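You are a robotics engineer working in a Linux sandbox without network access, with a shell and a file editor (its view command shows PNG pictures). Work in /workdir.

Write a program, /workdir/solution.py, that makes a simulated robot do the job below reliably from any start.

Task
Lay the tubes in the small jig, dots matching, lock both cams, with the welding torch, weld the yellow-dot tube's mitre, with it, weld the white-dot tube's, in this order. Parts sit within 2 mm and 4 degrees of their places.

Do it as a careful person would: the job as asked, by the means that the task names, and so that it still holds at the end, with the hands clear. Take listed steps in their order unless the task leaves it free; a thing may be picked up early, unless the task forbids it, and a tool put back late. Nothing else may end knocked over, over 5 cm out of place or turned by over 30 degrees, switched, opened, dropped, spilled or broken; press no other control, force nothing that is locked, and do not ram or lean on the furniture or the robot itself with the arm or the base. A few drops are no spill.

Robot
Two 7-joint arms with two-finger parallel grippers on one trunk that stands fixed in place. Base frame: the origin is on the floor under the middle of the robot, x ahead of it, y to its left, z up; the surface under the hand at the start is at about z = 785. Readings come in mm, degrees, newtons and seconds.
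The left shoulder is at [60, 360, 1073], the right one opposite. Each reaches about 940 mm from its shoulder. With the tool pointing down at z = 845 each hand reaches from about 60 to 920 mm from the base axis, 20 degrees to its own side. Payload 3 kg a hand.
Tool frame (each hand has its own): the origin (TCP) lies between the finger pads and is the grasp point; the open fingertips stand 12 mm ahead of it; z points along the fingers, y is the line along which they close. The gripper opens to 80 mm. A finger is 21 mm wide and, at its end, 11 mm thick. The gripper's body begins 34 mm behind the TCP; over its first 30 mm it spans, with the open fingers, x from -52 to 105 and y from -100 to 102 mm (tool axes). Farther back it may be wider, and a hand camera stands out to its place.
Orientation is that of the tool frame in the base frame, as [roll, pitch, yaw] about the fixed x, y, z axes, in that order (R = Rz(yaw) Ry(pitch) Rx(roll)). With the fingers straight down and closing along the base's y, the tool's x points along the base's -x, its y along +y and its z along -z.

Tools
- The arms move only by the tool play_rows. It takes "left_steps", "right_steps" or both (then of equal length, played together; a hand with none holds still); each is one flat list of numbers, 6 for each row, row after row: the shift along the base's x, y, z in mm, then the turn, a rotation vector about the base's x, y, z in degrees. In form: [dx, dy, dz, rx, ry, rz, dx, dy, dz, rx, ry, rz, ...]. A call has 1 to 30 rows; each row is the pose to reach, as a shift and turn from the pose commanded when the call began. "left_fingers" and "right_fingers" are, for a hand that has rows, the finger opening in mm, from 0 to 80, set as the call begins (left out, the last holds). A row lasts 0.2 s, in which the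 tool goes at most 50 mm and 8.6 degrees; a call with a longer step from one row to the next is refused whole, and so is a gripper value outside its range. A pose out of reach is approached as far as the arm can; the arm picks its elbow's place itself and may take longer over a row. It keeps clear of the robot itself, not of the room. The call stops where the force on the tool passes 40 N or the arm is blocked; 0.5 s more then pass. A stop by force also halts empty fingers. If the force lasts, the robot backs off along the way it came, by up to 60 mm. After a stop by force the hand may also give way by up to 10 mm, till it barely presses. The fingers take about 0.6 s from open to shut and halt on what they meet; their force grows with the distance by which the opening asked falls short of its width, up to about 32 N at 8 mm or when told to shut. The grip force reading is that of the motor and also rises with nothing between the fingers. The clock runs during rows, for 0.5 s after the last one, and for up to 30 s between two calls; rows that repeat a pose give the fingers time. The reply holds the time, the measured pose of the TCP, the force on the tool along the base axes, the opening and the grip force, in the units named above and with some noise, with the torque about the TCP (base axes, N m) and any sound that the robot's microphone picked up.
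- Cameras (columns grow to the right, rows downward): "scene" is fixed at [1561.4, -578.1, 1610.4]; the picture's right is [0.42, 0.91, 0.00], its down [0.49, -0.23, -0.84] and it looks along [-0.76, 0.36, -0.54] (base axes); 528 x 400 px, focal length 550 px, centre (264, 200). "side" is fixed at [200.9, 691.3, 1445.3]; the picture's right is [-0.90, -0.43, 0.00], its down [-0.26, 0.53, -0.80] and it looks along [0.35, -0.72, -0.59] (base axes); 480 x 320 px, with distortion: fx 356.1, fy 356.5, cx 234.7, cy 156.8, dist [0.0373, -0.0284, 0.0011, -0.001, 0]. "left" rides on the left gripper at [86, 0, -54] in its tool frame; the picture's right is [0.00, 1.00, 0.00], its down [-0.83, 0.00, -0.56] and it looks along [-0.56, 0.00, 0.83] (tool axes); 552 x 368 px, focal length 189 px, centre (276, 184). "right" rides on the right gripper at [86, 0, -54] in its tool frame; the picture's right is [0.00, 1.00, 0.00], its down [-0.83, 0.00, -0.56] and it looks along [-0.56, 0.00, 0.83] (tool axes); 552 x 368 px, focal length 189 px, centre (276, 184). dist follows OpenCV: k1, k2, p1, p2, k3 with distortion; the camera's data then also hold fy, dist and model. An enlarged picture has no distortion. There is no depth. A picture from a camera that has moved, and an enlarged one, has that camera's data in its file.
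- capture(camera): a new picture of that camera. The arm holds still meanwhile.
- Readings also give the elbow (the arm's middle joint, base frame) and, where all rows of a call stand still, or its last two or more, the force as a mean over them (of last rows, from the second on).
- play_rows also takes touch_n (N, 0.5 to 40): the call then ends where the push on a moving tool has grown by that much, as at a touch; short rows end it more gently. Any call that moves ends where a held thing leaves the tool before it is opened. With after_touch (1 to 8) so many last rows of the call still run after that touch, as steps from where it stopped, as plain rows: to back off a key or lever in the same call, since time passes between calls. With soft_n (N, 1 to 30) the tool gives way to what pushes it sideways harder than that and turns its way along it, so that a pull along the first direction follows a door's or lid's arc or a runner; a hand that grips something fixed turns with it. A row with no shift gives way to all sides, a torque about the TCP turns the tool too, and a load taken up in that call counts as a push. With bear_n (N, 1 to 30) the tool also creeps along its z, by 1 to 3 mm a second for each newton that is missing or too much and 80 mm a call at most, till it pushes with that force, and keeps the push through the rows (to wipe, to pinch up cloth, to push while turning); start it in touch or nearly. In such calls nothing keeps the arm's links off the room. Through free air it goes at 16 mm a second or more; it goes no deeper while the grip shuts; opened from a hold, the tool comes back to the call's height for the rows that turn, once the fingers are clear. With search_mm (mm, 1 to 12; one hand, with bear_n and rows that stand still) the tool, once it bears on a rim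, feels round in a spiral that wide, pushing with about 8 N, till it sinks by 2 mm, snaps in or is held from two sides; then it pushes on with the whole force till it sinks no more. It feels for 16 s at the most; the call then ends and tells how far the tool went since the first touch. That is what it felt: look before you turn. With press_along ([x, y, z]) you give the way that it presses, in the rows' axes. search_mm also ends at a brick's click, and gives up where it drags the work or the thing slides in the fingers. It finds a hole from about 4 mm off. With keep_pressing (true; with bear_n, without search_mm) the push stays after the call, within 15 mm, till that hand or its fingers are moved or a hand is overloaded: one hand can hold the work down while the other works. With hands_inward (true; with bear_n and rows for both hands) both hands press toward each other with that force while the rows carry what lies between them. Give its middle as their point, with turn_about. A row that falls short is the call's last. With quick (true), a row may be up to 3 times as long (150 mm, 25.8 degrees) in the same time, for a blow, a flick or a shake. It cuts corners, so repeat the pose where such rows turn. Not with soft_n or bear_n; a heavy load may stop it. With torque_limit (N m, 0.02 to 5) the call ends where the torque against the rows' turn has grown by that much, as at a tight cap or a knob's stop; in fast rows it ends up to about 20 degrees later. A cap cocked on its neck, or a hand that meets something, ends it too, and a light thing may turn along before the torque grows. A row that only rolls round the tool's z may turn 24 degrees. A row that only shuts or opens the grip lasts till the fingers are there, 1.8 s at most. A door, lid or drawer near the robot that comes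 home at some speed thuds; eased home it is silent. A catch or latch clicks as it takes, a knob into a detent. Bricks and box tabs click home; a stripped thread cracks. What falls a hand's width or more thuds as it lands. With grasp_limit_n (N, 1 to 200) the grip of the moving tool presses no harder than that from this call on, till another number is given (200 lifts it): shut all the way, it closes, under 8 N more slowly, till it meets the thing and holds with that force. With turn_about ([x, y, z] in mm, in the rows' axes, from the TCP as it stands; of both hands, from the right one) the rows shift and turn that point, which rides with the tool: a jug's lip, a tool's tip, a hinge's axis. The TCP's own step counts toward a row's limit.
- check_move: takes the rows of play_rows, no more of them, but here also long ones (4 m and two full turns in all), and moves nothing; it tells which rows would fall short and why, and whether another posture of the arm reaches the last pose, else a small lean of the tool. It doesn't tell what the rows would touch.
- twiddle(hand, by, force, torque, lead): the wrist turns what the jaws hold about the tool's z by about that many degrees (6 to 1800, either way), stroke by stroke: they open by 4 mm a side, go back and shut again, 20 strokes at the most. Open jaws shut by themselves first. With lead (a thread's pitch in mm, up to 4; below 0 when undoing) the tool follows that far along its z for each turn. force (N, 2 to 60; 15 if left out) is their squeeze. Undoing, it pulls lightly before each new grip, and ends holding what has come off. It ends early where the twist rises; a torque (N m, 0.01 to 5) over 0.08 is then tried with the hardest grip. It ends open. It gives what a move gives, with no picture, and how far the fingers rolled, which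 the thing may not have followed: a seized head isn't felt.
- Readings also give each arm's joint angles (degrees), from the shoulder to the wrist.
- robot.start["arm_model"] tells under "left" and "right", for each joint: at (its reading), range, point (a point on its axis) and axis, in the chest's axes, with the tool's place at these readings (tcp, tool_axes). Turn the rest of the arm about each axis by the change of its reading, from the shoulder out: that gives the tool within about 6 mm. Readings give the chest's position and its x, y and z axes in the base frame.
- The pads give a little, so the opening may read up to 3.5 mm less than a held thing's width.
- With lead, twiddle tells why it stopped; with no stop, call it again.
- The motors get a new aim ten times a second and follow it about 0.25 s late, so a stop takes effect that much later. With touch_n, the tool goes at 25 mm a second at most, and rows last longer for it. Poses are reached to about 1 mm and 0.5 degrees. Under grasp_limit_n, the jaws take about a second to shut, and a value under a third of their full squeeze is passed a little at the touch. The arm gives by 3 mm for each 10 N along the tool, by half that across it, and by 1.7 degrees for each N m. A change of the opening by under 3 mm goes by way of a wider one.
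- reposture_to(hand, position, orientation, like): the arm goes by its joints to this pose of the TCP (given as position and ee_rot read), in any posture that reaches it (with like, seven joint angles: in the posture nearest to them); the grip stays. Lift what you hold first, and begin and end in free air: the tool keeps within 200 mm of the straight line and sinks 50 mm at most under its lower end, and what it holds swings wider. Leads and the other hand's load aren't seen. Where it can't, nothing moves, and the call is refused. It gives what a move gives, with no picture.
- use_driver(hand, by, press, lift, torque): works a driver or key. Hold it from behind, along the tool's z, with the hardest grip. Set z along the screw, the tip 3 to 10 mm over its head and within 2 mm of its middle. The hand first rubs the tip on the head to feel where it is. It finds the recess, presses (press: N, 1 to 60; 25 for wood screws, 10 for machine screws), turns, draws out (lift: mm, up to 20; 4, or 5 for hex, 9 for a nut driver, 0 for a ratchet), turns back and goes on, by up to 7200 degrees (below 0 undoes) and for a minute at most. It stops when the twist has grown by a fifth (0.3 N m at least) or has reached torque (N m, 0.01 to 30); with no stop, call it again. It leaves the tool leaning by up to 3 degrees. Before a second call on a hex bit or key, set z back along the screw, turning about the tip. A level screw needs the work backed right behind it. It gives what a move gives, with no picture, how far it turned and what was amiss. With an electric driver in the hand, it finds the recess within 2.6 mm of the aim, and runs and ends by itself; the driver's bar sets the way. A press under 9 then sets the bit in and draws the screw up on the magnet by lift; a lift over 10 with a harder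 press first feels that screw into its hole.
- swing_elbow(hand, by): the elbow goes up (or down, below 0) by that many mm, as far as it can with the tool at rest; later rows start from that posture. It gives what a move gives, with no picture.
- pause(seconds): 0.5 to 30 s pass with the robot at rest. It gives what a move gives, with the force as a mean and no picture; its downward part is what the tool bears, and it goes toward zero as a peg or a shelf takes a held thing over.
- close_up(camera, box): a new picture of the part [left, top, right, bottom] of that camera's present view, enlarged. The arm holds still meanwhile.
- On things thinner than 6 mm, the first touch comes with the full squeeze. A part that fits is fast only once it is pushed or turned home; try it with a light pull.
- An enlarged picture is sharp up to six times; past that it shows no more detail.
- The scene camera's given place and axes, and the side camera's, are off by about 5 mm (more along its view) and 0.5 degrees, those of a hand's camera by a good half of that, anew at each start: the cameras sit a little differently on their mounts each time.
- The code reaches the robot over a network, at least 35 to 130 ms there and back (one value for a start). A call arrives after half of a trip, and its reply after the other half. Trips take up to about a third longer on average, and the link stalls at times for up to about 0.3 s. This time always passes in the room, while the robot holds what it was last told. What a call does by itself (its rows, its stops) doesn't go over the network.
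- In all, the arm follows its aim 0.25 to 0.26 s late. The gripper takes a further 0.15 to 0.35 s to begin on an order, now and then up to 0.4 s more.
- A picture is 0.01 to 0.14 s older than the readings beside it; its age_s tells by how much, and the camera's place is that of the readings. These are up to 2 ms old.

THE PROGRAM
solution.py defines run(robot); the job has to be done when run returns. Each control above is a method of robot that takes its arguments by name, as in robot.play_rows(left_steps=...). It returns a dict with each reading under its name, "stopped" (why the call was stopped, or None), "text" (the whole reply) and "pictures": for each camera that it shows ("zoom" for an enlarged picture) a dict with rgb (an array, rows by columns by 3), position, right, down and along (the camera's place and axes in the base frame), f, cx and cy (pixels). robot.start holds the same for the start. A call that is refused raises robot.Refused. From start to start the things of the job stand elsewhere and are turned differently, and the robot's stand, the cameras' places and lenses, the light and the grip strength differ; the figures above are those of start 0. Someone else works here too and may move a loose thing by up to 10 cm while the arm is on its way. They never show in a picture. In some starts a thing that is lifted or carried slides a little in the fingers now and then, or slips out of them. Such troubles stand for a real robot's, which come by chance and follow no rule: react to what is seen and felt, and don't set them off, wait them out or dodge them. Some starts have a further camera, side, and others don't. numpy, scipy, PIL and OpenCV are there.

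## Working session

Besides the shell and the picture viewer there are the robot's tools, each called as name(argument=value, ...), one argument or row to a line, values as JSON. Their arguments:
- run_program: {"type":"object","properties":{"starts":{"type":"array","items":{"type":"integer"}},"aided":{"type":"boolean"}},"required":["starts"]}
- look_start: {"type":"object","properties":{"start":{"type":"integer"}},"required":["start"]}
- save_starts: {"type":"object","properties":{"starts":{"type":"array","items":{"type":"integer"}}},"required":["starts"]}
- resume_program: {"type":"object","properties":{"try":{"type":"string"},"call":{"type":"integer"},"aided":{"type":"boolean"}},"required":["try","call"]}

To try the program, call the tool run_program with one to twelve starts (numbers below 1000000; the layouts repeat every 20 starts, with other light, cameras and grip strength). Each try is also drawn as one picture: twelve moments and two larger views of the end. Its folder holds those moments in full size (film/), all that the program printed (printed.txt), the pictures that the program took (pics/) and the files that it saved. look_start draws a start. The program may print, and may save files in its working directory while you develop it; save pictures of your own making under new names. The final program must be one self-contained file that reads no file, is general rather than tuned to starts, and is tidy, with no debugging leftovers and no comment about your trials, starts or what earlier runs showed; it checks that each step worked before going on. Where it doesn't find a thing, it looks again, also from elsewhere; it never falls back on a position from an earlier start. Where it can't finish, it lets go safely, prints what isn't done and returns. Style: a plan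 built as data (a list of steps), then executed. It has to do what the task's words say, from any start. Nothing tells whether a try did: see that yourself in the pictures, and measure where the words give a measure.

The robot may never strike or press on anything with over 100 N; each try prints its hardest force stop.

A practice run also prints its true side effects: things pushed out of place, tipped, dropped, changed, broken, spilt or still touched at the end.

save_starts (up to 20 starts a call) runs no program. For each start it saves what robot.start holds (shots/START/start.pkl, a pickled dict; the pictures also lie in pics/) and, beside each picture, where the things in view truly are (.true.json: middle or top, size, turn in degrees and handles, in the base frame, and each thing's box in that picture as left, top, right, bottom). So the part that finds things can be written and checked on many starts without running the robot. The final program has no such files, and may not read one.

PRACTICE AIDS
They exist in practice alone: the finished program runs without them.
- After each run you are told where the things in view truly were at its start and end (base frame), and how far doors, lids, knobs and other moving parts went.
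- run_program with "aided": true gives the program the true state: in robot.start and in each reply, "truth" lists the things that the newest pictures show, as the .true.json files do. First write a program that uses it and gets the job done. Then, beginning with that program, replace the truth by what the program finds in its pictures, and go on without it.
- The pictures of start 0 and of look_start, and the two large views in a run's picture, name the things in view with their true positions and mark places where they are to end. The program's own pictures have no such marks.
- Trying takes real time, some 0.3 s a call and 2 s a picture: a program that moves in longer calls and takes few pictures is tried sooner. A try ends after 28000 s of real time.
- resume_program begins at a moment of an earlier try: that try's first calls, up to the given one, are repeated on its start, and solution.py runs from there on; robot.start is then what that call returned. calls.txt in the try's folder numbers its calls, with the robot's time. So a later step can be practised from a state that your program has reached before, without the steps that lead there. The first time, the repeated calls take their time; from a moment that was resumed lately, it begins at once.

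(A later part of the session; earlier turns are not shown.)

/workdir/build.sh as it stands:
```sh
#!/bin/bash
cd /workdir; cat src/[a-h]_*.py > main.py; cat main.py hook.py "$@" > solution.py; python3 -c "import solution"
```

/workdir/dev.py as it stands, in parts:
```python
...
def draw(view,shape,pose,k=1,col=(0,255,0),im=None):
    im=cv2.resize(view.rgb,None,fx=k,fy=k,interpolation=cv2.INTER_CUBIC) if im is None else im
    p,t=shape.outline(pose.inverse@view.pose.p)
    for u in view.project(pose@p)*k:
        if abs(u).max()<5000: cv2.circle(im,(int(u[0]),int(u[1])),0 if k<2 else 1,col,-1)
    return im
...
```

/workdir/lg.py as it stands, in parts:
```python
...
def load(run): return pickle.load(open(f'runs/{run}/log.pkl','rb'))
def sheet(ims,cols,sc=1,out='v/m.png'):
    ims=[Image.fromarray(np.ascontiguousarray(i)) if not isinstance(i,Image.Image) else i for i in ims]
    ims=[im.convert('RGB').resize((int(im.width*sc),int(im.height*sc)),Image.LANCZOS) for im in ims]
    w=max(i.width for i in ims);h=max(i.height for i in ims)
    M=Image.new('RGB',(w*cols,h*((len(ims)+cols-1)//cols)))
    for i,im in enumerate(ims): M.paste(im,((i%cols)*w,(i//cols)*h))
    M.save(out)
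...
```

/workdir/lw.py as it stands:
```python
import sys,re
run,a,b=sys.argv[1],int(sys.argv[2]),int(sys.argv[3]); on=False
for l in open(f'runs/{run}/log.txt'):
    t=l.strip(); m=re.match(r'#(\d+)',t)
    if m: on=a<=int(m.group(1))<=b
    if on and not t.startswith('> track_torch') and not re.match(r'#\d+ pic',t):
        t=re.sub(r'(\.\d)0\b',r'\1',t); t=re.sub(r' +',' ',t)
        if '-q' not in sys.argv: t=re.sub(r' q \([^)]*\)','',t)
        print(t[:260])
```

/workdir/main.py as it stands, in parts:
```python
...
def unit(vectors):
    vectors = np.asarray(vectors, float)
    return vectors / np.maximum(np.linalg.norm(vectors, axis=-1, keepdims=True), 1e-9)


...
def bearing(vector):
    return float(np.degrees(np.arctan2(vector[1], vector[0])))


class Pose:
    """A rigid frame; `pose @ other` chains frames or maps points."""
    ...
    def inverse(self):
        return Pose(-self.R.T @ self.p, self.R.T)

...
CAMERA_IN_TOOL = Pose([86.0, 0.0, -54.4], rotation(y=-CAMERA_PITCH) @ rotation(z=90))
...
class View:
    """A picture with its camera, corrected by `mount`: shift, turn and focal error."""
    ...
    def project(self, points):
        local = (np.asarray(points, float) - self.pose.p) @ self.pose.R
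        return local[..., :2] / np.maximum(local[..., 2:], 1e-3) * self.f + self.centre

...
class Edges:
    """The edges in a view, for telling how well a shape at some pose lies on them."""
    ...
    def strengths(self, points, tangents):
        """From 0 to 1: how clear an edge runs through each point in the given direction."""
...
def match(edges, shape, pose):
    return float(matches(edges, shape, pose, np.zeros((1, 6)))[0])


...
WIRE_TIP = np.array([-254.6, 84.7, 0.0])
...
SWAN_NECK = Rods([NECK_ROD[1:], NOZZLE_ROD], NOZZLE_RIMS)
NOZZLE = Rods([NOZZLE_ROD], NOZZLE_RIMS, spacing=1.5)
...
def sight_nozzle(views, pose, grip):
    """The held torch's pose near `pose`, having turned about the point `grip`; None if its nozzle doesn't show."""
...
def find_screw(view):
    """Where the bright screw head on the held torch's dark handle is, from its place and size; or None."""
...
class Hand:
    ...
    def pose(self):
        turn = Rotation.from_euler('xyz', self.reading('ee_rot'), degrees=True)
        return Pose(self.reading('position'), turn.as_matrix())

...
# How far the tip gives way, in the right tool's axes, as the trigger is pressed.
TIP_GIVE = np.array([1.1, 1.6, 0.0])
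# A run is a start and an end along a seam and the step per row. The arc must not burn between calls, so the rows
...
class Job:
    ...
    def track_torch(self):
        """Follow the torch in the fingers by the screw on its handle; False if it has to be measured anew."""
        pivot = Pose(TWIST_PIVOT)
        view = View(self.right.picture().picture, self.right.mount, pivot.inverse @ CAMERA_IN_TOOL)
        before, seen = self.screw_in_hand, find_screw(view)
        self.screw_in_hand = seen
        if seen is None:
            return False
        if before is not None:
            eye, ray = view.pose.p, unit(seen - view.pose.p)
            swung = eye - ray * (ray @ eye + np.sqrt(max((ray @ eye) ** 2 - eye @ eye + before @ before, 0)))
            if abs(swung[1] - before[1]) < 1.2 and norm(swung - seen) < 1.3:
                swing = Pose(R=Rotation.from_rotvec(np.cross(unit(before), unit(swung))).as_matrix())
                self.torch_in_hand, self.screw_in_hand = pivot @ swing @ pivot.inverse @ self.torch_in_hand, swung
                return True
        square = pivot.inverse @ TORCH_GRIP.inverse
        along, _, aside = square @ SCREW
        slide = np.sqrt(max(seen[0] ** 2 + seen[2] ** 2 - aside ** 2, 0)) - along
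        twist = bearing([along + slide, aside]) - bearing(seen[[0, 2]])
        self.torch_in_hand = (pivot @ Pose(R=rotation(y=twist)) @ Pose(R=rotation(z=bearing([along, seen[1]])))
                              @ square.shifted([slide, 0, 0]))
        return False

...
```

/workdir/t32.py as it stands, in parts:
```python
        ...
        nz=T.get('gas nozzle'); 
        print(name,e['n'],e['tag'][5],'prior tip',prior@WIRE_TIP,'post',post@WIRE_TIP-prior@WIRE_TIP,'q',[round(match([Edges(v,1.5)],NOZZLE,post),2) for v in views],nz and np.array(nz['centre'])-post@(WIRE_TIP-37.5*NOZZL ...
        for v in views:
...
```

```bash
cd /workdir && python3 lw.py 045_start169 351 429 | cut -c1-230 | grep -v "^> \|^< back\|mean_t" ; python3 lw.py 045_start169 175 247 | grep "measure_tip\|line_up\|track"; python3 lw.py 045_start169 429 440 | cut -c1-300
```

```text
#351 505.3 play (l 7 (727.6 70.5 1053.8) F (0.1 -0.4 0.0) T [ 0.02 -0.01 -0.02] gap 70.4)
< bare_stretches:white ((0.5 33.3))
< take_torch None
< track_torch True tip in hand [259.85 -87.13 52.87] <[10.9 -0.2 3.2] [ -1.6 11.8 179.5]>
< better_stance:white [ 6.79 68.85 6.7 ]
#354 508.7 play (r 8 (751.3 -168.8 1126.2) F (-0.3 0.8 -6.4) T [ 0.09 0.07 -0.16] gap 34.9)
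< track_torch True tip in hand [260.07 -87.13 51.74] <[10.9 -0.2 3.1] [ -1.6 11.5 179.5]>
< track_torch True tip in hand [260.08 -87.13 51.69] <[10.9 -0.2 3.1] [ -1.6 11.5 179.5]>
< better_stance:white [ 5.4 64.02 -0.18]
#365 518.9 play (r 5 (771.7 -134.2 1132.7) F (0.2 -0.2 -7.2) T [ 0.1 0.04 -0.18] gap 34.9)
< track_torch True tip in hand [259.93 -87.11 52.5 ] <[10.9 -0.2 3.1] [ -1.6 11.7 179.5]>
< track_torch True tip in hand [259.93 -87.11 52.48] <[10.9 -0.2 3.1] [ -1.6 11.7 179.5]>
< better_stance:white [ 6.48 66.06 -3.39]
#376 528.7 play (r 3 (763.4 -121.0 1135.7) F (-1.0 0.6 -6.5) T [ 0.08 0.06 -0.19] gap 34.9)
< track_torch True tip in hand [259.97 -87.13 52.28] <[10.9 -0.2 3.1] [ -1.6 11.7 179.5]>
< track_torch True tip in hand [259.97 -87.1 52.31] <[10.9 -0.2 3.1] [ -1.6 11.7 179.5]>
< hover:white True
#387 539.9 play (l 10 (566.2 -32.8 1075.2) F (-0.1 0.3 -0.3) T [0.03 0.01 0.02] gap 70.4)
#390 544.1 play (l 13 (693.3 63.5 1074.4) F (0.7 -0.4 0.5) T [-0.01 0.01 -0.04] gap 70.4)
< track_torch True tip in hand [259.96 -87.14 52.32] <[10.9 -0.2 3.1] [ -1.6 11.7 179.5]>
< measure_tip True tip in hand [259.31 -87.82 54.44] <[10.9 -0.3 3.3] [ -0.5 11.8 179.3]>
#395 549.3 play (r 7 (775.6 -135.3 1107.2) F (-0.9 -0.3 -5.4) T [ 0.1 0.07 -0.16] gap 34.9)
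#396 550.9 play (l 5 (746.1 129.5 1106.6) F (0.0 0.0 0.5) T [-0.03 -0.01 0.02] gap 70.4)
#397 553.1 repo (l 0 (746.7 129.0 1106.2) F (0.5 -0.1 -0.3) T [ 0.01 -0.01 0. ] gap 70.4)
#398 555.9 play (l 11 (757.2 -79.0 1078.9) F (0.6 0.3 -0.3) T [ 0. 0.03 -0.01] gap 70.4)
< face_torch True
#399 558.5 play (l 10 (760.5 -128.5 1071.8) F (-0.3 -0.4 -0.2) T [-0.02 -0.01 0.03] gap 70.4)
< track_torch True tip in hand [259.31 -87.81 54.43] <[10.9 -0.3 3.3] [ -0.5 11.8 179.4]>
#402 562.4 play (l 11 (756.9 -128.2 1064.0) F (2.1 -1.0 0.1) T [0.03 0.02 0.01] gap 71.0) (r 11 (776.5 -134.7 1098.3) F (-2.1 -0.2 -7.4) T [ 0.06 0.07 -0.08] gap 34.9)
< track_torch True tip in hand [259.31 -87.82 54.42] <[10.9 -0.3 3.3] [ -0.5 11.8 179.3]>
#405 565.7 play (l 8 (757.8 -128.3 1063.6) F (1.7 -1.0 -0.4) T [ 0.05 -0.01 -0.04] gap 71.0) (r 8 (777.4 -134.0 1097.3) F (-2.3 0.6 -6.0) T [ 0.08 0.07 -0.08] gap 34.9)
< track_torch True tip in hand [259.36 -87.77 54.28] <[10.9 -0.3 3.3] [ -0.5 11.7 179.4]>
< line_up:white True
#408 573.5 play (l 30 (737.4 -104.6 1062.3) F (0.2 -0.2 0.5) T [-0.01 -0. 0.03] gap 70.5) (r 30 (754.9 -111.0 1096.9) F (-0.1 0.5 -7.9) T [ 0.12 0.03 -0.14] gap 34.9) !! heard: click
< weld_run:white None
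#409 574.4 play (l 2 (740.7 -104.2 1061.0) F (0.3 -0.4 0.1) T [-0. 0.01 -0.01] gap 70.5)
#410 577.8 play (l 14 (727.7 153.9 1095.8) F (-0.2 0.3 -0.6) T [ 0.02 -0.01 0.01] gap 70.5)
#411 578.8 play (l 2 (728.0 153.9 1095.6) F (-0.2 0.1 0.7) T [-0.04 -0.01 0. ] gap 70.5)
#412 581.5 repo (l 0 (727.3 154.0 1095.3) F (-0.5 0.2 0.2) T [-0.01 -0.02 0. ] gap 70.5)
#413 585.4 play (r 17 (754.8 -280.8 1146.8) F (-0.3 0.9 -6.3) T [ 0.14 0.1 -0.14] gap 34.9)
< weld_runs:white True
#414 589.8 play (l 19 (702.5 -22.3 977.7) F (0.1 -0.2 -0.5) T [-0.01 -0. -0.02] gap 70.5)
#417 592.4 play (l 5 (695.1 -70.6 979.1) F (0.2 -0.8 0.3) T [ 0.01 -0.03 -0.05] gap 70.5)
#420 596.5 play (l 11 (683.0 -76.9 979.8) F (-0.4 0.0 0.1) T [ 0.02 0. -0.02] gap 70.5)
#423 599.1 play (l 5 (733.2 -56.9 971.5) F (-0.8 0.8 -1.3) T [-0. -0.01 -0.05] gap 70.5)
#426 602.6 play (l 9 (727.5 -78.6 974.6) F (-0.4 0.2 0.0) T [ 0.01 -0.02 -0.01] gap 70.5)
#429 605.7 play (l 7 (726.8 70.9 1055.0) F (0.0 0.1 -0.3) T [-0. 0.01 0.03] gap 70.5)
< bare_stretches:white ()
< weld:white None
< track_torch True tip in hand [257.14 -89.84 64.07] <[11.4 -0.4 3.9] [ -0.3 13.8 178.9]>
> measure_tip
< track_torch True tip in hand [256.98 -89.69 64.94] <[11.4 -0.4 3.9] [ -0.3 13.9 178.9]>
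< measure_tip False tip in hand [256.98 -89.69 64.94] <[11.4 -0.4 3.9] [ -0.3 13.9 178.9]>
< track_torch True tip in hand [256.98 -89.68 64.94] <[11.4 -0.4 3.9] [ -0.3 13.9 178.9]>
< track_torch True tip in hand [256.91 -89.71 65.18] <[11.4 -0.4 4. ] [ -0.3 14. 178.9]>
< track_torch True tip in hand [256.93 -89.69 65.15] <[11.4 -0.4 4. ] [ -0.3 14. 178.9]>
< track_torch True tip in hand [256.89 -89.68 65.28] <[11.4 -0.4 4. ] [ -0.3 14. 178.9]>
< track_torch True tip in hand [256.9 -89.66 65.31] <[11.4 -0.4 4. ] [ -0.3 14. 178.9]>
< track_torch True tip in hand [256.93 -89.63 65.22] <[11.4 -0.4 4. ] [ -0.3 14. 178.9]>
< track_torch True tip in hand [256.93 -89.62 65.21] <[11.4 -0.4 4. ] [ -0.3 14. 178.9]>
> measure_tip
< track_torch True tip in hand [256.89 -89.6 65.4 ] <[11.4 -0.4 4. ] [ -0.3 14. 179. ]>
< measure_tip True tip in hand [259.43 -88.23 55.51] <[11.4 -0.2 3.5] [ -1.7 12.3 179.2]>
> line_up:yellow
< track_torch True tip in hand [259.44 -88.22 55.48] <[11.4 -0.2 3.5] [ -1.7 12.3 179.2]>
< track_torch True tip in hand [259.42 -88.2 55.6 ] <[11.4 -0.2 3.5] [ -1.7 12.3 179.2]>
< track_torch True tip in hand [259.45 -88.17 55.5 ] <[11.4 -0.2 3.5] [ -1.7 12.3 179.2]>
< track_torch True tip in hand [259.47 -88.16 55.42] <[11.4 -0.2 3.5] [ -1.7 12.3 179.2]>
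< line_up:yellow True
> line_up:yellow
< track_torch False tip in hand [258.17 -89.47 61.09] <[11.7 -0.4 3.7] [ -0.2 13.1 179. ]>
< line_up:yellow False
#429 605.7 play (l 7 (726.8 70.9 1055.0) F (0.0 0.1 -0.3) T [-0. 0.01 0.03] gap 70.5)
< bare_stretches:white ()
< weld:white None
> put_torch_back
#430 609.3 play (l 15 (540.5 440.9 1054.7) F (-0.6 0.3 -0.3) T [0.04 0.04 0.01] gap 70.5)
#431 614.0 play (r 21 (687.5 -283.8 1051.6) F (-0.1 0.9 -7.7) T [ 0.14 -0.13 -0.05] gap 34.9)
#432 618.8 play (r 21 (688.3 -283.5 1002.9) F (0.7 0.6 -7.5) T [ 0.22 -0.03 -0.09] gap 34.9)
#433 623.4 play (r 20 (687.4 -285.0 892.7) F (1.3 0.3 -6.2) T [ 0.16 0.12 -0.19] gap 34.9)
#434 628.0 play (r 19 (688.2 -282.9 807.0) F (1.8 0.5 -0.9) T [-0.03 -0.2 -0.36] gap 34.9) !! stopped in row 19 (right hand): the force on the tool changed by as much as was asked; the commanded pose now lies on the row's line, as far along as the tool got
#435 629.8 play (r 4 (687.5 -283.0 806.2) F (0.0 0.8 -0.3) T [-0.01 0.02 -0.01] gap 59.6)
#436 632.1 play (r 8 (687.7 -283.2 906.4) F (-0.4 -0.5 -0.2) T [-0.01 0.01 -0.05] gap 59.6)
< put_torch_back None
> withdraw
#437 633.1 play (l 2 (539.8 440.0 1054.7) F (-0.7 -0.1 0.4) T [-0.01 -0.02 0.01] gap 70.5)
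#438 635.6 play (r 10 (539.4 -440.2 1054.8) F (-0.2 0.7 -0.1) T [ 0.02 -0. -0.03] gap 59.6)
< withdraw None
real s 951.51
```

```bash
cd /workdir && cat dev.py; ls runs/045_start169 runs/045_start169/pics | head -30; cat src/c_shapes.py
```

```text
import glob,pickle,time,numpy as np
from lg import sheet
exec(''.join(open(f).read() for f in sorted(glob.glob('/workdir/src/[a-f]_*.py'))))
np.set_printoptions(precision=2,suppress=True,linewidth=200)
def runs(pat): return [(r.split('start')[-1],pickle.load(open(r+'/log.pkl','rb'))) for r in sorted(glob.glob('runs/'+pat))]
def pics(D,pre): return [e for e in D['log'] if e['tag'].startswith(pre)]
def tr(e): return {t['name']:t for t in e['truth'] or []}
def torch_true(T):
    import lib1
    G,R=lib1.torch_truth(T); return Pose(G,R@rotation(z=1.2)@np.diag([1,1,-1.]))
def draw(view,shape,pose,k=1,col=(0,255,0),im=None):
    im=cv2.resize(view.rgb,None,fx=k,fy=k,interpolation=cv2.INTER_CUBIC) if im is None else im
    p,t=shape.outline(pose.inverse@view.pose.p)
    for u in view.project(pose@p)*k:
        if abs(u).max()<5000: cv2.circle(im,(int(u[0]),int(u[1])),0 if k<2 else 1,col,-1)
    return im
def diff(P,Q): D=Q.inverse@P; return np.r_[D.p,rotation_vector(D.R)]
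runs/045_start169:
calls.txt
film
film.png
log.pkl
log.txt
pics
printed.txt
solution.py

runs/045_start169/pics:
000_left.json
000_left.png
000_right.json
000_right.png
000_scene.json
000_scene.png
000_side.json
000_side.png
005_zoom.json
005_zoom.png
008_right.json
008_right.png
012_right.json
012_right.png
017_right.json
017_right.png
022_zoom.json
022_zoom.png
026_right.json


# ---------------------------------------------------------------- shapes and their outlines

SECTION = 25.0
DIAGONAL = SECTION * np.sqrt(2)
WALL = 1.5


class Tube:
    """The edges of a square tube along x with a dot on top, from its outline in plan, listed anticlockwise."""

    def __init__(self, corners):
        corners = np.c_[corners, np.zeros(len(corners))]
        spans = np.roll(corners, -1, 0) - corners
        up = np.array([0.0, 0.0, 1.0])
        sides = unit(np.cross(spans, up))
        edges = []
        for i, (corner, span, side) in enumerate(zip(corners, spans, sides)):
            top = corner + SECTION / 2 * up
            edges += [(top, span, side, up), (top - SECTION * up, span, side, -up),
                      (top, -SECTION * up, side, sides[i - 1])]
            if span[1]:
                across, down = np.array([span, -SECTION * up]) * (1 - 2 * WALL / SECTION)
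                first = corner + (span - across - down) / 2
                edges += [(first, across, side, side), (first + down, across, side, side),
                          (first, down, side, side), (first + across, down, side, side)]
        rows = []
        for start, span, face, other in edges:
            count = int(min(norm(span) / 2.5, 24))
            rows += [(start + span * (k + 1) / (count + 1), unit(span), face, other) for k in range(count)]
        for angle in range(0, 360, 15):
            spoke, tangent, _ = rotation(z=angle).T
            rows.append((DOT_RADIUS * spoke + (SECTION / 2 + PAINT) * up, tangent, up, up))
        self.points, self.tangents, self.faces, self.others = np.moveaxis(np.array(rows), 1, 0)

    def outline(self, eye):
        """Points and directions of the edges that show from `eye`."""
        sight = unit(eye - self.points)
        shown = np.maximum((sight * self.faces).sum(1), (sight * self.others).sum(1)) > 0.05
        return self.points[shown], self.tangents[shown]


class Edges:
    """The edges in a view, for telling how well a shape at some pose lies on them."""

    def __init__(self, view, blur):
        self.view = view
        shade = cv2.GaussianBlur(np.log(view.rgb.astype(np.float32) + 25), (0, 0), blur)
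        gx, gy = (cv2.Sobel(shade, -1, *order, scale=blur / 8) for order in ((1, 0), (0, 1)))
        self.tensor = np.dstack([(gx * gx).mean(2), (gx * gy).mean(2), (gy * gy).mean(2)])

    def strengths(self, points, tangents):
        """From 0 to 1: how clear an edge runs through each point in the given direction."""
        tx, ty = np.moveaxis(unit(self.view.project(points + tangents) - self.view.project(points)), -1, 0)
        xx, xy, yy = np.moveaxis(self.view.sample(self.tensor, points), -1, 0)
        along = xx * tx * tx + 2 * xy * tx * ty + yy * ty * ty
        across = np.sqrt(np.maximum(xx + yy - 5 * along, 0))
        return across / (across + 0.04)


def matches(edges, shape, pose, moves):
    """How well the shape lies on the edges after each move (shift and turn in its own frame)."""
    turns = pose.R @ Rotation.from_rotvec(moves[:, 3:], degrees=True).as_matrix()
    turns, places = turns.transpose(0, 2, 1), (pose @ moves[:, :3])[:, None]
    total = 0.0
    for one in edges:
        points, tangents = shape.outline(pose.inverse @ one.view.pose.p)
        total = total + one.strengths(points @ turns + places, tangents @ turns).mean(1)
    return total / len(edges)


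def match(edges, shape, pose):
    return float(matches(edges, shape, pose, np.zeros((1, 6)))[0])


def fit(edges, shape, pose, spread, about=(0.0, 0.0, 0.0), rounds=10, count=160):
    """The best pose near `pose`, and its match, by a narrowing random search.

    `spread` gives the likely shifts and turns in the shape's frame; the turns go round `about`."""
    rng = np.random.default_rng(0)
    root, about = np.diag(np.array(spread, float)), np.array(about)
    for _ in range(rounds):
        tries = rng.normal(size=(count, len(root))) @ root * (np.arange(count) > 0)[:, None]
        moves = tries.copy()
        moves[:, :3] += about - Rotation.from_rotvec(tries[:, 3:], degrees=True).apply(about)
        top = np.argsort(-matches(edges, shape, pose, moves))[:count // 10]
        pose = pose @ Pose(moves[top[0], :3], rotation(*moves[top[0], 3:]))
        root = np.linalg.qr(np.vstack([0.35 * root, 0.8 * (tries[top] - tries[top[0]]) / np.sqrt(len(top))]))[1]
    return pose, match(edges, shape, pose)
```

```bash
cd /workdir && cat > t44.py <<'E'
from dev import *
import sys
r=glob.glob('runs/'+sys.argv[1])[0]
L=pickle.load(open(r+'/log.pkl','rb'))['log']
ims=[]
idx=[i for i,e in enumerate(L) if e['tag'].endswith('measure_tip')]
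for i in idx[::2]:
    pair=L[i:i+2]; 
    nxt=[e for e in L[i+3:i+4]]
    vs=[View(e['pic'],e['mount']) for e in pair]
    t0=Pose(*pair[1]['right'])@Pose(*pair[1]['held'])
    t=sight_nozzle(vs,t0,np.array([13,0,1.5]))
    print(pair[0]['n'],pair[0]['tag'],'prior tip',t0@WIRE_TIP,'found',None if t is None else (t@WIRE_TIP,[match([Edges(v,1.5)],NOZZLE,t) for v in vs],[match([Edges(v,1.5)],SWAN_NECK,t) for v in vs]))
    if int(sys.argv[2])<=pair[0]['n']<=int(sys.argv[3]):
      for v in vs:
        im=draw(v,SWAN_NECK,t or t0,1); u=v.project((t or t0)@WIRE_TIP); cv2.circle(im,(int(u[0]),int(u[1])),2,(255,0,0),-1)
        cv2.putText(im,str(pair[0]['n']),(2,14),0,.5,(0,255,0),2); ims.append(im)
sheet(ims,2,1.3)
E
cat lg.py | head -30; python3 t44.py 045_start169 280 400
```

```text
import pickle,glob,sys,numpy as np
from PIL import Image
def load(run): return pickle.load(open(f'runs/{run}/log.pkl','rb'))
def sheet(ims,cols,sc=1,out='v/m.png'):
    ims=[Image.fromarray(np.ascontiguousarray(i)) if not isinstance(i,Image.Image) else i for i in ims]
    ims=[im.convert('RGB').resize((int(im.width*sc),int(im.height*sc)),Image.LANCZOS) for im in ims]
    w=max(i.width for i in ims);h=max(i.height for i in ims)
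    M=Image.new('RGB',(w*cols,h*((len(ims)+cols-1)//cols)))
    for i,im in enumerate(ims): M.paste(im,((i%cols)*w,(i//cols)*h))
    M.save(out)
if __name__=='__main__':
    L=load(sys.argv[1])['log']; print([e['tag'] for e in L]); sheet([e['pic']['rgb'] for e in L],4,.7)
179 weld:yellow/measure_tip prior tip [596.06 -86.19 860.7 ] found (array([595.78, -95.12, 860.15]), [0.7034262962488379, 0.6018259540438439], [0.6445234730037659, 0.5863953267138238])
222 weld:yellow/measure_tip prior tip [596.37 -86.6  861.5 ] found (array([596.38, -96.71, 860.92]), [0.7113895126214632, 0.602019789653837], [0.6504712495527167, 0.5988448583366762])
302 weld:white/measure_tip prior tip [731.73 -88.52 860.74] found (array([730.33, -93.1 , 861.12]), [0.6505206334491933, 0.47879158546423706], [0.6042527055066711, 0.5033728549504517])
389 weld:white/measure_tip prior tip [732.34 -88.06 860.25] found (array([733.03, -85.56, 860.37]), [0.6247793947365231, 0.5067495492405102], [0.49529857313507086, 0.5125749165761636])
```

View /workdir/v/m.png

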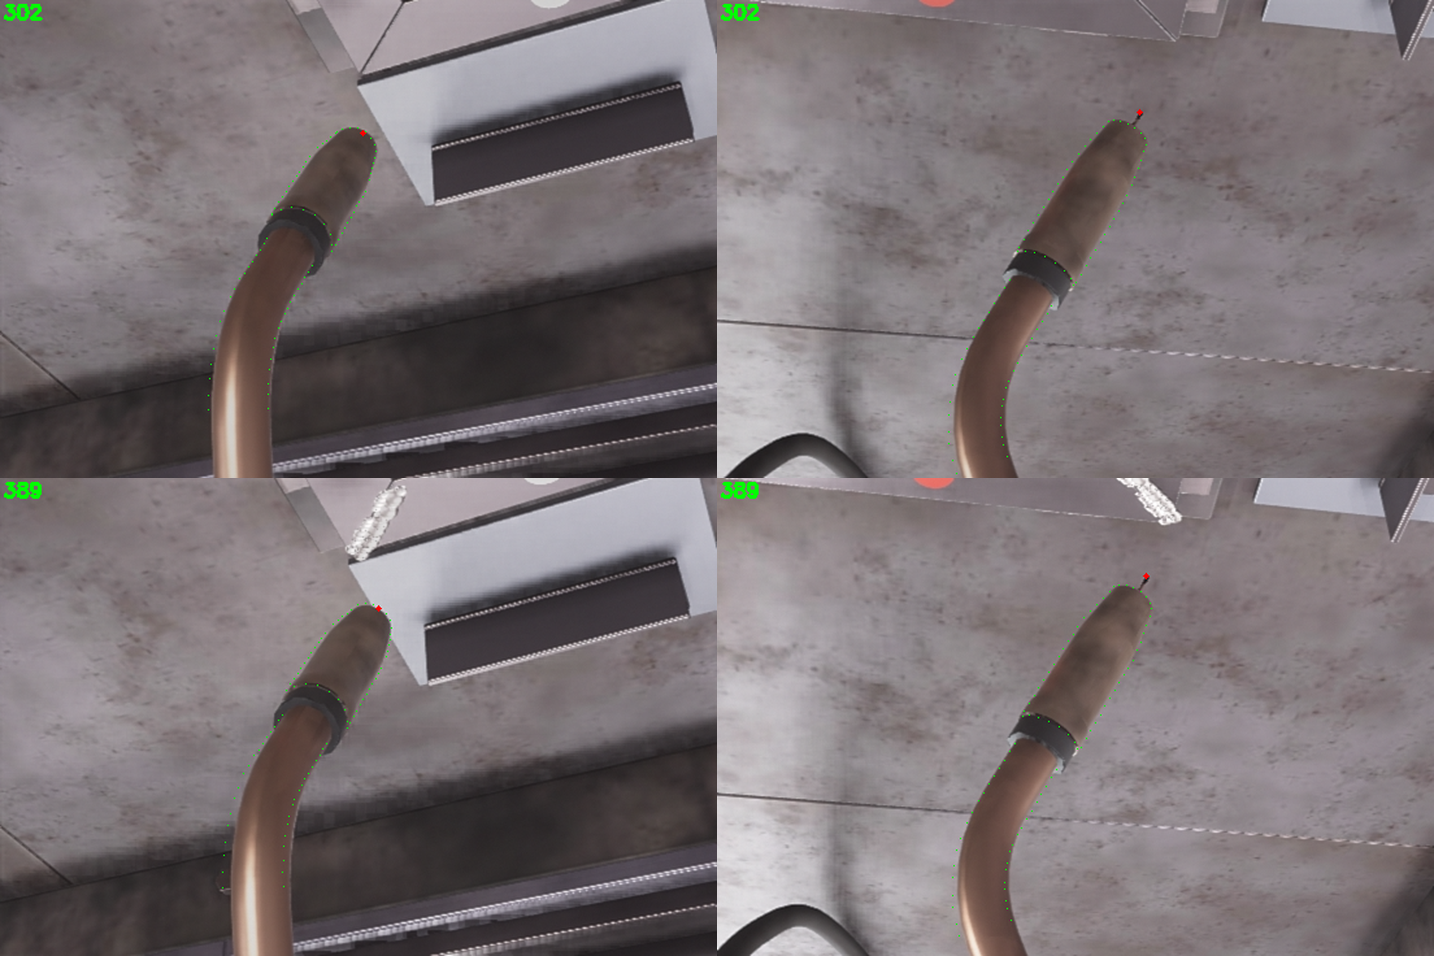

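```bash
cd /workdir && cat > t45.py <<'E'
import glob,re,sys,numpy as np
np.set_printoptions(precision=1,suppress=True)
for r in sorted(sum([glob.glob('runs/'+p) for p in sys.argv[1:]],[])):
    try: L=open(r+'/log.txt').read().split('\n')
    except: continue
    last=None; cur=None; ok=False; atweld=None
    for l in L:
        t=l.strip()
        m=re.match(r'< (track_torch|measure_tip) (True|False) tip in hand \[([^\]]*)\] <\[([^\]]*)\] \[([^\]]*)\]',t)
        if t.startswith('> square') or t.startswith('> pick_torch'): ok=False
        if t.startswith('> weld_run:') and atweld is None and last is not None: atweld=cur-last
        if not m: continue
        tip=np.array(m.group(3).split(),float); tw=-float(m.group(5).split()[1])
        if m.group(1)=='track_torch':
            cur=tip
            if m.group(2)=='False': ok=False
        elif m.group(2)=='True':
            if ok and last is not None: print(r[5:8],r.split('start')[1],'twist %5.1f'%tw,'tracked',cur-last,'measured',tip-last,'  err',cur-tip,' at weld',atweld)
            last=tip; ok=True; atweld=None
E
python3 t45.py '03[3-9]*' '04*'
```

```text
034 80 twist  -1.8 tracked [ 0.1  0.1 -1.1] measured [-0.1  0.7 -0.9]   err [ 0.2 -0.6 -0.2]  at weld [ 0.   0.  -0.4]
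034 81 twist  -7.6 tracked [-0.   0.1  0.4] measured [-0.2  0.1  0.5]   err [ 0.1 -0.  -0.1]  at weld None
034 81 twist  -7.9 tracked [-0.1  0.3  1. ] measured [0.4 0.  0.2]   err [-0.5  0.3  0.8]  at weld [0.  0.2 0.1]
034 82 twist  -3.9 tracked [ 0.2  0.4 -0.7] measured [ 0.2  1.  -0.5]   err [-0.  -0.6 -0.2]  at weld [ 0.1  0.2 -0.3]
034 83 twist  -1.7 tracked [  1.5   2.3 -11.2] measured [  1.4   1.8 -12. ]   err [0.1 0.5 0.8]  at weld [ 0.7  1.  -5. ]
034 83 twist  -7.6 tracked [-2.3  1.8 28.3] measured [-2.1  0.5 27.1]   err [-0.1  1.3  1.2]  at weld [ 0.1  0.2 -0.2]
034 84 twist   4.9 tracked [0.1 0.2 0.2] measured [-0.1  0.  -0.2]   err [0.2 0.2 0.4]  at weld [0.  0.1 0.1]
034 85 twist  -2.9 tracked [ 0.9  1.5 -6.1] measured [ 1.2  1.8 -5.7]   err [-0.3 -0.2 -0.4]  at weld [ 0.6  0.8 -4.1]
034 87 twist   3.4 tracked [ 0.   0.3 -0.9] measured [-0.2  0.4 -1.4]   err [ 0.2 -0.   0.4]  at weld [ 0.   0.1 -0.4]
034 90 twist   3.7 tracked [-0.1 -0.1 -0.8] measured [-0.4  0.3 -0.2]   err [ 0.3 -0.5 -0.5]  at weld [-0.1 -0.1 -0.4]
034 90 twist   4.0 tracked [ 0.   0.2 -0.5] measured [ 0.2  0.9 -0.1]   err [-0.2 -0.7 -0.4]  at weld [ 0.   0.1 -0.1]
035 82 twist  -3.1 tracked [ 0.3  0.6 -1.7] measured [ 0.2  0.4 -0.4]   err [ 0.1  0.2 -1.3]  at weld [ 0.1  0.2 -0.2]
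035 82 twist  -2.4 tracked [ 0.4  0.7 -2.4] measured [ 0.5  0.7 -3.1]   err [-0.2  0.   0.7]  at weld [ 0.1  0.3 -1. ]
038 116 twist   5.7 tracked [ -1.1  -1.4 -43.6] measured [ -1.9  -4.1 -42.9]   err [ 0.8  2.8 -0.6]  at weld [ 0.1  0.2 -0.5]
041 121 twist -11.5 tracked [-0.6 -0.3  2.1] measured [ 0.2 -0.1  1.6]   err [-0.8 -0.2  0.5]  at weld [-0.1  0.1  0.8]
041 123 twist  -0.5 tracked [  3.2   7.  -19.1] measured [  2.8   5.8 -20.8]   err [0.4 1.2 1.7]  at weld [  2.1   3.7 -15. ]
041 124 twist  -3.6 tracked [-0.  -0.   0.1] measured [-0.4  0.  -0.1]   err [ 0.4 -0.   0.2]  at weld None
041 126 twist  -0.7 tracked [ 0.   0.1 -0.3] measured [ 0.1 -1.  -0.6]   err [-0.   1.2  0.3]  at weld [ 0.   0.1 -0. ]
041 126 twist  -0.8 tracked [0.2 0.6 0.1] measured [-0.2  1.2 -0.5]   err [ 0.4 -0.6  0.7]  at weld [ 0.1  0.2 -0. ]
041 129 twist  -7.2 tracked [-0.1 -0.   0.4] measured [-0.6  0.4  1.4]   err [ 0.6 -0.4 -0.9]  at weld [-0.   0.1  0.2]
041 130 twist  -2.6 tracked [ 0.5  1.5 -0.7] measured [ 0.1  0.8 -1.3]   err [0.4 0.7 0.5]  at weld [0.1 0.2 0.1]
041 144 twist  -2.3 tracked [0.  0.1 0.3] measured [-0.2 -0.5  0.2]   err [0.2 0.5 0.1]  at weld None
041 150 twist  -0.6 tracked [0.1 0.2 0. ] measured [-0.4  0.7  0.2]   err [ 0.5 -0.5 -0.2]  at weld [0.  0.1 0. ]
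042 120 twist   5.3 tracked [ 0.2  2.1 -4.5] measured [ 0.7  1.6 -4.6]   err [-0.4  0.5  0.1]  at weld None
042 130 twist  -2.6 tracked [0.4 1.4 0.9] measured [0.7 0.4 1.4]   err [-0.4  1.  -0.5]  at weld None
044 160 twist  -2.6 tracked [ 0.5  1.1 -3.9] measured [ 0.5  1.1 -3.3]   err [ 0.  -0.  -0.7]  at weld [ 0.2  0.4 -1.1]
045 161 twist -15.8 tracked [-0.3  0.5  1.5] measured [-0.3  0.1  0.6]   err [-0.   0.4  0.9]  at weld [-0.   0.1  0.2]
045 163 twist  -2.7 tracked [  2.4   4.  -15.9] measured [  2.6   3.1 -15.4]   err [-0.2  1.  -0.5]  at weld [  1.6   2.3 -10.6]
045 169 twist -11.8 tracked [ 0.7  0.4 -2.7] measured [ 0.  -0.3 -0.6]   err [ 0.6  0.7 -2.1]  at weld [ 0.3  0.2 -1.3]
045 170 twist   1.4 tracked [ 0.4  1.2 -6.2] measured [ 0.4  1.  -5.2]   err [-0.1  0.3 -1. ]  at weld [ 0.1  0.2 -0.3]
```

```bash
cd /workdir && cat > t46.py <<'E'
import glob,re,sys,numpy as np
np.set_printoptions(precision=1,suppress=True)
for r in sorted(sum([glob.glob('runs/'+p) for p in sys.argv[1:]],[])):
    try: L=open(r+'/log.txt').read().split('\n')
    except: continue
    cur=None; pend=None; F=None
    for l in L:
        t=re.sub(r' +',' ',l.strip())
        m=re.match(r'< (track_torch|measure_tip) (True|False) tip in hand \[([^\]]*)\] <\[([^\]]*)\] \[([^\]]*)\]',t)
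        if m:
            cur=np.array(m.group(3).split(),float); tw=-float(m.group(5).split()[1])
            if pend: print(r[5:8],r.split('start')[1],pend[0],'twist %5.1f'%tw,'ready F',pend[2],'after press',cur-pend[1],m.group(2)); pend=None
        if t.startswith('> weld_run:'): pend=(t[11:12],cur,F)
        m=re.match(r'#\d+ [\d.]+ play \(l \d+ \([^)]*\) F \(([^)]*)\).*\(r \d+ \([^)]*\) F \(([^)]*)\)',t)
        if m: F=np.array(m.group(1).split(),float)
E
python3 t46.py '041*' '044*' '045*'
```

```text
041 121 y twist -11.5 ready F [ 2.6  0.7 -0.9] after press [-0.1  0.   0.4] True
041 123 y twist  -1.5 ready F [ 2.9  0.3 -0.9] after press [ 0.4  1.  -2.6] True
041 123 w twist   0.9 ready F [ 2.6  0.8 -1.3] after press [  0.7  -2.8 -10.6] False
041 124 y twist  -2.9 ready F [ 2.  -0.1 -1.1] after press [ 7.  -3.5 -5.1] False
041 126 y twist  -0.8 ready F [ 1.1  1.  -2. ] after press [ 0.   0.  -0.1] True
041 126 w twist  -0.7 ready F [ 0.  -0.3  0. ] after press [0.1 0.3 0.1] True
041 126 w twist  -0.8 ready F [1.  0.1 0.4] after press [ 0.  0. -0.] True
041 129 y twist  -7.3 ready F [ 1.8  0.7 -0.3] after press [0.  0.1 0.1] True
041 130 y twist  -2.8 ready F [ 0.8  1.3 -1.2] after press [0.1 0.2 0. ] True
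041 144 y twist  -2.4 ready F [ 2.   0.2 -1.3] after press [0.  0.  0.1] True
041 150 y twist  -0.8 ready F [ 1.1 -1.  -1.2] after press [ 0.  0. -0.] True
044 160 y twist  -3.1 ready F [ 1.7 -0.3 -1.3] after press [ 0.   0.1 -0.2] True
044 160 y twist  -2.7 ready F [ 1.7  1.  -1.3] after press [ 0.2  0.4 -2.1] True
044 160 w twist  -2.5 ready F [ 0.4 -0.5  1. ] after press [ 0.   0.1 -0. ] True
045 161 y twist -15.5 ready F [ 2.1  1.  -1.7] after press [-0.1  0.1  0.4] True
045 161 y twist -15.6 ready F [ 0.9  1.  -0.3] after press [-0.   0.3  0.3] True
045 161 w twist -15.9 ready F [ 2.3 -0.3 -0.8] after press [0. 0. 0.] True
045 163 y twist  -3.8 ready F [ 2.2 -0.3 -0.8] after press [ 0.   0.1 -0.1] True
045 163 y twist  -3.1 ready F [ 1.   0.9 -1.9] after press [ 0.3  0.4 -3.3] True
045 163 w twist  -2.7 ready F [ 1.7 -0.4  0.7] after press [0.  0.1 0. ] True
045 169 y twist -13.1 ready F [ 0.8  0.6 -0.9] after press [-1.3 -1.3  5.7] False
045 169 w twist -12.0 ready F [ 1.5  0.5 -0.4] after press [-0.   0.   0.1] True
045 169 w twist -11.8 ready F [ 1.   0.5 -0.6] after press [ 0.2  0.1 -0.8] True
045 170 y twist   0.2 ready F [ 0.6 -0.5 -1.2] after press [ 0.   0.1 -0.2] True
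045 170 y twist   1.2 ready F [ 2.4 -0.6  0. ] after press [ 0.2  0.8 -4.4] True
045 170 w twist   1.4 ready F [ 2.1  0.7 -0.2] after press [ 0.   0.1 -0.1] True
```

```bash
cd /workdir && cat > t47.py <<'E'
from dev import *
import sys,re
C=pickle.load(open('beads.pkl','rb')); seen=set()
for key,e in C.items():
    if not re.search(sys.argv[1],key) or 'x' in key: continue
    v=View(e['pic'],e['mount']); J=Pose(*e['jig']); sx=-1 if 'yellow' in e['tag'] else 1
    al=np.arange(2.68,33,2); seam=J@np.c_[sx*(80-al/2**.5),al/2**.5-12.5,25.5+0*al]
    ahead=unit(seam[-1]-seam[0]); rr=np.arange(2.0,6.5,0.05)
    pts=seam[:,None,None]+np.outer([-1,1],rr)[...,None]*np.cross([0,0,1.],ahead)
    s=Edges(v,1.2).strengths(pts,ahead+0*pts)*(1+0.1*rr)
    w=rr[s.argmax(2)].sum(1)
    print('%-12s'%key,' '.join('%4.1f'%x for x in w),'  in-out %.1f'%(w[-2:].mean()-w[:2].mean()))
E
python3 t47.py '^4[145]'
```

```text
41/121y241    6.2  9.2  8.6  8.2  8.2  8.5  6.7  7.2  9.7  8.5  8.9  7.5  9.2  8.3  7.1  9.3   in-out 0.5
41/121w289    7.6  6.9  7.3  8.5  8.6  8.6  8.5  8.6  8.5  8.2  8.1  7.8  7.8  7.1  9.8  9.8   in-out 2.6
41/123y217   10.5 10.4  8.7  9.0  9.1  8.2  8.3  8.1  8.4  8.1  6.9  8.3  8.6  9.2  8.2 10.5   in-out -1.1
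41/123y220    7.8 10.5  9.6  8.3  8.4  7.7  8.5  8.2  8.6  8.2  7.7  8.5  8.5  9.3  7.6  4.0   in-out -3.4
41/123w268    5.2  5.9  7.7  9.4 11.2  8.0  8.3 11.2  6.7  6.8  8.6  8.5 11.0  8.0  8.5  8.5   in-out 3.0
41/123w271    5.8  5.5  7.8  8.5  9.1  7.3  8.5  9.2  8.6  7.5  8.4  8.8  8.8  7.4  7.8  8.7   in-out 2.6
41/123w331   10.5 10.5  7.8  9.4  9.6  8.0  8.4 11.1  7.3  6.8  7.0  8.8  9.1  8.2  8.5  8.5   in-out -2.0
41/124y372    9.0 10.3  7.5  7.8  6.9  8.1  6.0  8.3  8.1  8.1  8.1  8.1  5.8  8.9  9.3 10.1   in-out 0.0
41/124w503    7.3  5.8  6.2  8.5  8.4  6.4  8.1  7.1  8.4  8.2  8.1  8.4  8.9  9.3  9.9  9.8   in-out 3.3
41/126y323    9.6  9.0  9.0  9.0  8.0  8.3  8.1  8.1  8.2  8.5  8.5  8.8  8.9  8.9  9.3  6.4   in-out -1.4
41/126w362    8.8  7.6  8.0  9.9  7.3  8.2  7.8  7.7  4.5  7.0  8.5  8.9  8.9  8.9  9.3  9.8   in-out 1.3
41/126w365    9.9  8.2  8.6  9.5  7.4  8.3  7.6  7.5  5.3  6.3  7.9  8.8  9.1  9.1  8.8 10.0   in-out 0.3
41/126w416    8.3 10.5  8.0  9.9  7.5  7.3  9.2 10.1 10.2  9.3  8.0  8.9  9.3  9.1  9.4 10.1   in-out 0.3
41/129y312    6.4  9.5  7.5  9.4  8.5  8.1  6.9  8.4  5.8  8.8  4.4  8.9  8.9  9.1 10.1  9.1   in-out 1.6
41/129y315    9.4  9.2  8.4  8.8  8.0  8.0  7.3  8.0  6.8  9.0  7.5  8.9  9.0  5.4 10.3  7.0   in-out -0.7
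41/129w387    9.3  8.7  6.4  7.0  7.8  7.8 10.0  8.5  8.6  7.3  8.5  8.2  6.9  8.1  8.9  8.3   in-out -0.3
41/130y201    9.6  8.8  6.2  7.4  8.1  6.1  8.1  8.1  8.1  8.1  7.6  8.4  9.3  8.9  9.1  8.6   in-out -0.3
41/130w271    7.3  7.0  6.9  7.6  8.5  8.7  8.9  8.6  8.2  8.0  7.8  8.1  8.0  8.1  8.0  8.9   in-out 1.3
41/144y458   10.4  8.2  7.0  8.6  8.2  7.5  9.5  9.2  7.6  8.1  7.2  8.9  8.5  8.6  9.3  8.0   in-out -0.7
41/144w563    8.4  7.2  6.7  8.2  6.2  7.5  7.9  9.3  9.4  8.5  8.1  7.8  7.8  8.4  9.5  9.8   in-out 1.8
41/144w566    8.6  6.8  8.4  7.9  6.0  5.8 10.3  8.7  9.0  6.4  7.9  7.5  7.5 10.6  9.1  9.4   in-out 1.6
41/150y306   10.0  8.6  7.5  8.1  7.6  8.3  8.5  8.3  8.4  8.5  8.5  8.8  9.3  8.9  8.9  8.0   in-out -0.8
41/150w360    8.2  7.1  8.6  8.4  8.3  8.4  8.6  8.5  9.0  7.2  7.8  7.5  7.8  8.8  9.4  9.3   in-out 1.6
44/160y210    8.0 10.4  9.7 10.3 10.2 10.0 10.0 10.0 10.1 10.1 10.1 10.1 10.1 10.0 10.0 10.0   in-out 0.8
44/160w275    9.3  8.4 10.2 10.2  9.8  9.8  9.9  9.8  9.9  9.9  9.9  9.8  9.8  9.8  6.9  8.0   in-out -1.4
45/161y297    8.2  9.8 10.0 10.3 10.2  9.9 10.0 10.0 10.0 10.1 10.0 10.0  9.8 10.0 10.1 10.1   in-out 1.1
45/161w362    8.2  9.0 10.2 10.3  9.9 10.0 10.0 10.0  9.9 10.0  9.9  9.9  9.9  9.6  9.0  8.3   in-out 0.0
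45/163y272    7.9  9.0 10.2 10.2 10.1  9.8 10.0 10.0 10.0 10.0  9.9 10.0 10.0 10.0 10.0 10.0   in-out 1.6
45/163y275    6.3  5.6 10.1  9.6  9.7  9.7  9.7 10.3 10.2 10.3 10.2 10.2 10.2 10.2 10.2 10.2   in-out 4.2
45/163w345   10.5  9.4  9.3 10.2 10.1 10.0  9.9  9.9 10.1 10.1 10.0 10.1 10.2  9.3  9.4  9.9   in-out -0.3
45/163w348    9.1  9.1  9.2  9.1  9.3  9.4 10.0  9.9  9.4  9.3 10.0 10.0 10.0  8.7  9.5 11.3   in-out 1.3
45/169y263    5.7  8.7  9.1  8.7  6.4  8.2  7.3  8.3  8.4  6.0  8.8  7.4  8.5  8.6  8.9  9.3   in-out 1.9
45/169w347    7.6  7.3  8.2  8.3  8.4  8.1  8.1  7.7  7.9 10.5  9.2  8.3  7.6  7.5  7.8 10.3   in-out 1.6
45/169w350    7.3  7.8  8.1  8.4  8.5  8.1  8.2  7.9 12.3 11.1  8.1  7.8  7.6  7.4 11.0 11.9   in-out 3.9
45/169w425   10.6 10.2  8.4 11.4 11.0 10.9 10.6 10.2  9.3  9.3 10.0 10.8 10.2 10.2 10.4  9.2   in-out -0.6
45/169w428    9.7 10.5  8.2 10.1  8.6 11.0 10.2  8.5  9.4  9.9  9.9 10.1 10.5 10.3 11.1  9.8   in-out 0.4
45/170y220    8.0  9.6  7.7  9.8 10.1  9.9  9.9  9.9  9.9  9.9  9.9 10.0 10.0 10.0 10.1 10.1   in-out 1.2
45/170w293    7.3  8.2 10.3 10.2 10.1  9.9  9.8  9.9  9.8  9.8  9.8  9.8  9.8  9.8  9.3  8.2   in-out 1.0
```

```bash
cd /workdir && cp -r src old/src_045 && python3 - <<'E'
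p='src/h_job.py'; s=open(p).read()
s=s.replace("TIP_GIVE = np.array([1.1, 1.6, 0.0])","TIP_GIVE = np.array([0.7, 1.0, 0.0])")
old="""                swing = Pose(R=Rotation.from_rotvec(np.cross(unit(before), unit(swung))).as_matrix())
"""
new="""                # A twist that carries the screw along the line of sight is told poorly from a slide.
                trust = [1.0, min(3 * abs(ray @ unit(before)), 1.0), 1.0]
                swing = Pose(R=Rotation.from_rotvec(np.cross(unit(before), unit(swung)) * trust).as_matrix())
"""
assert old in s; s=s.replace(old,new); open(p,'w').write(s)
E
cat > t48.py <<'E'
import glob,re,sys,pickle
from main import *
for r in sorted(glob.glob('runs/'+sys.argv[1])):
    L=pickle.load(open(r+'/log.pkl','rb'))['log']; out=[]
    for e in [e for e in L if e['tag'].endswith('measure_tip/track_torch')]:
        view=View(e['pic'],e['mount'],Pose([-10.5,0,-1.5]).inverse@CAMERA_IN_TOOL); s=find_screw(view)
        R=e['held'][1]; out.append('tw %.1f g %.2f'%(bearing([-R[0,0],R[2,0]]),abs(unit(s-view.pose.p)@unit(s))))
    print(r,out)
E
./build.sh; python3 t48.py '045*'
```

```text
runs/045_start161 ['tw -14.4 g 0.22', 'tw -13.8 g 0.21', 'tw -15.7 g 0.20']
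runs/045_start163 ['tw -5.7 g 0.37', 'tw -2.7 g 0.46']
runs/045_start169 ['tw -13.8 g 0.13', 'tw -14.0 g 0.13', 'tw -12.7 g 0.14', 'tw -11.7 g 0.15']
runs/045_start170 ['tw -0.6 g 0.57', 'tw 1.4 g 0.61']
```

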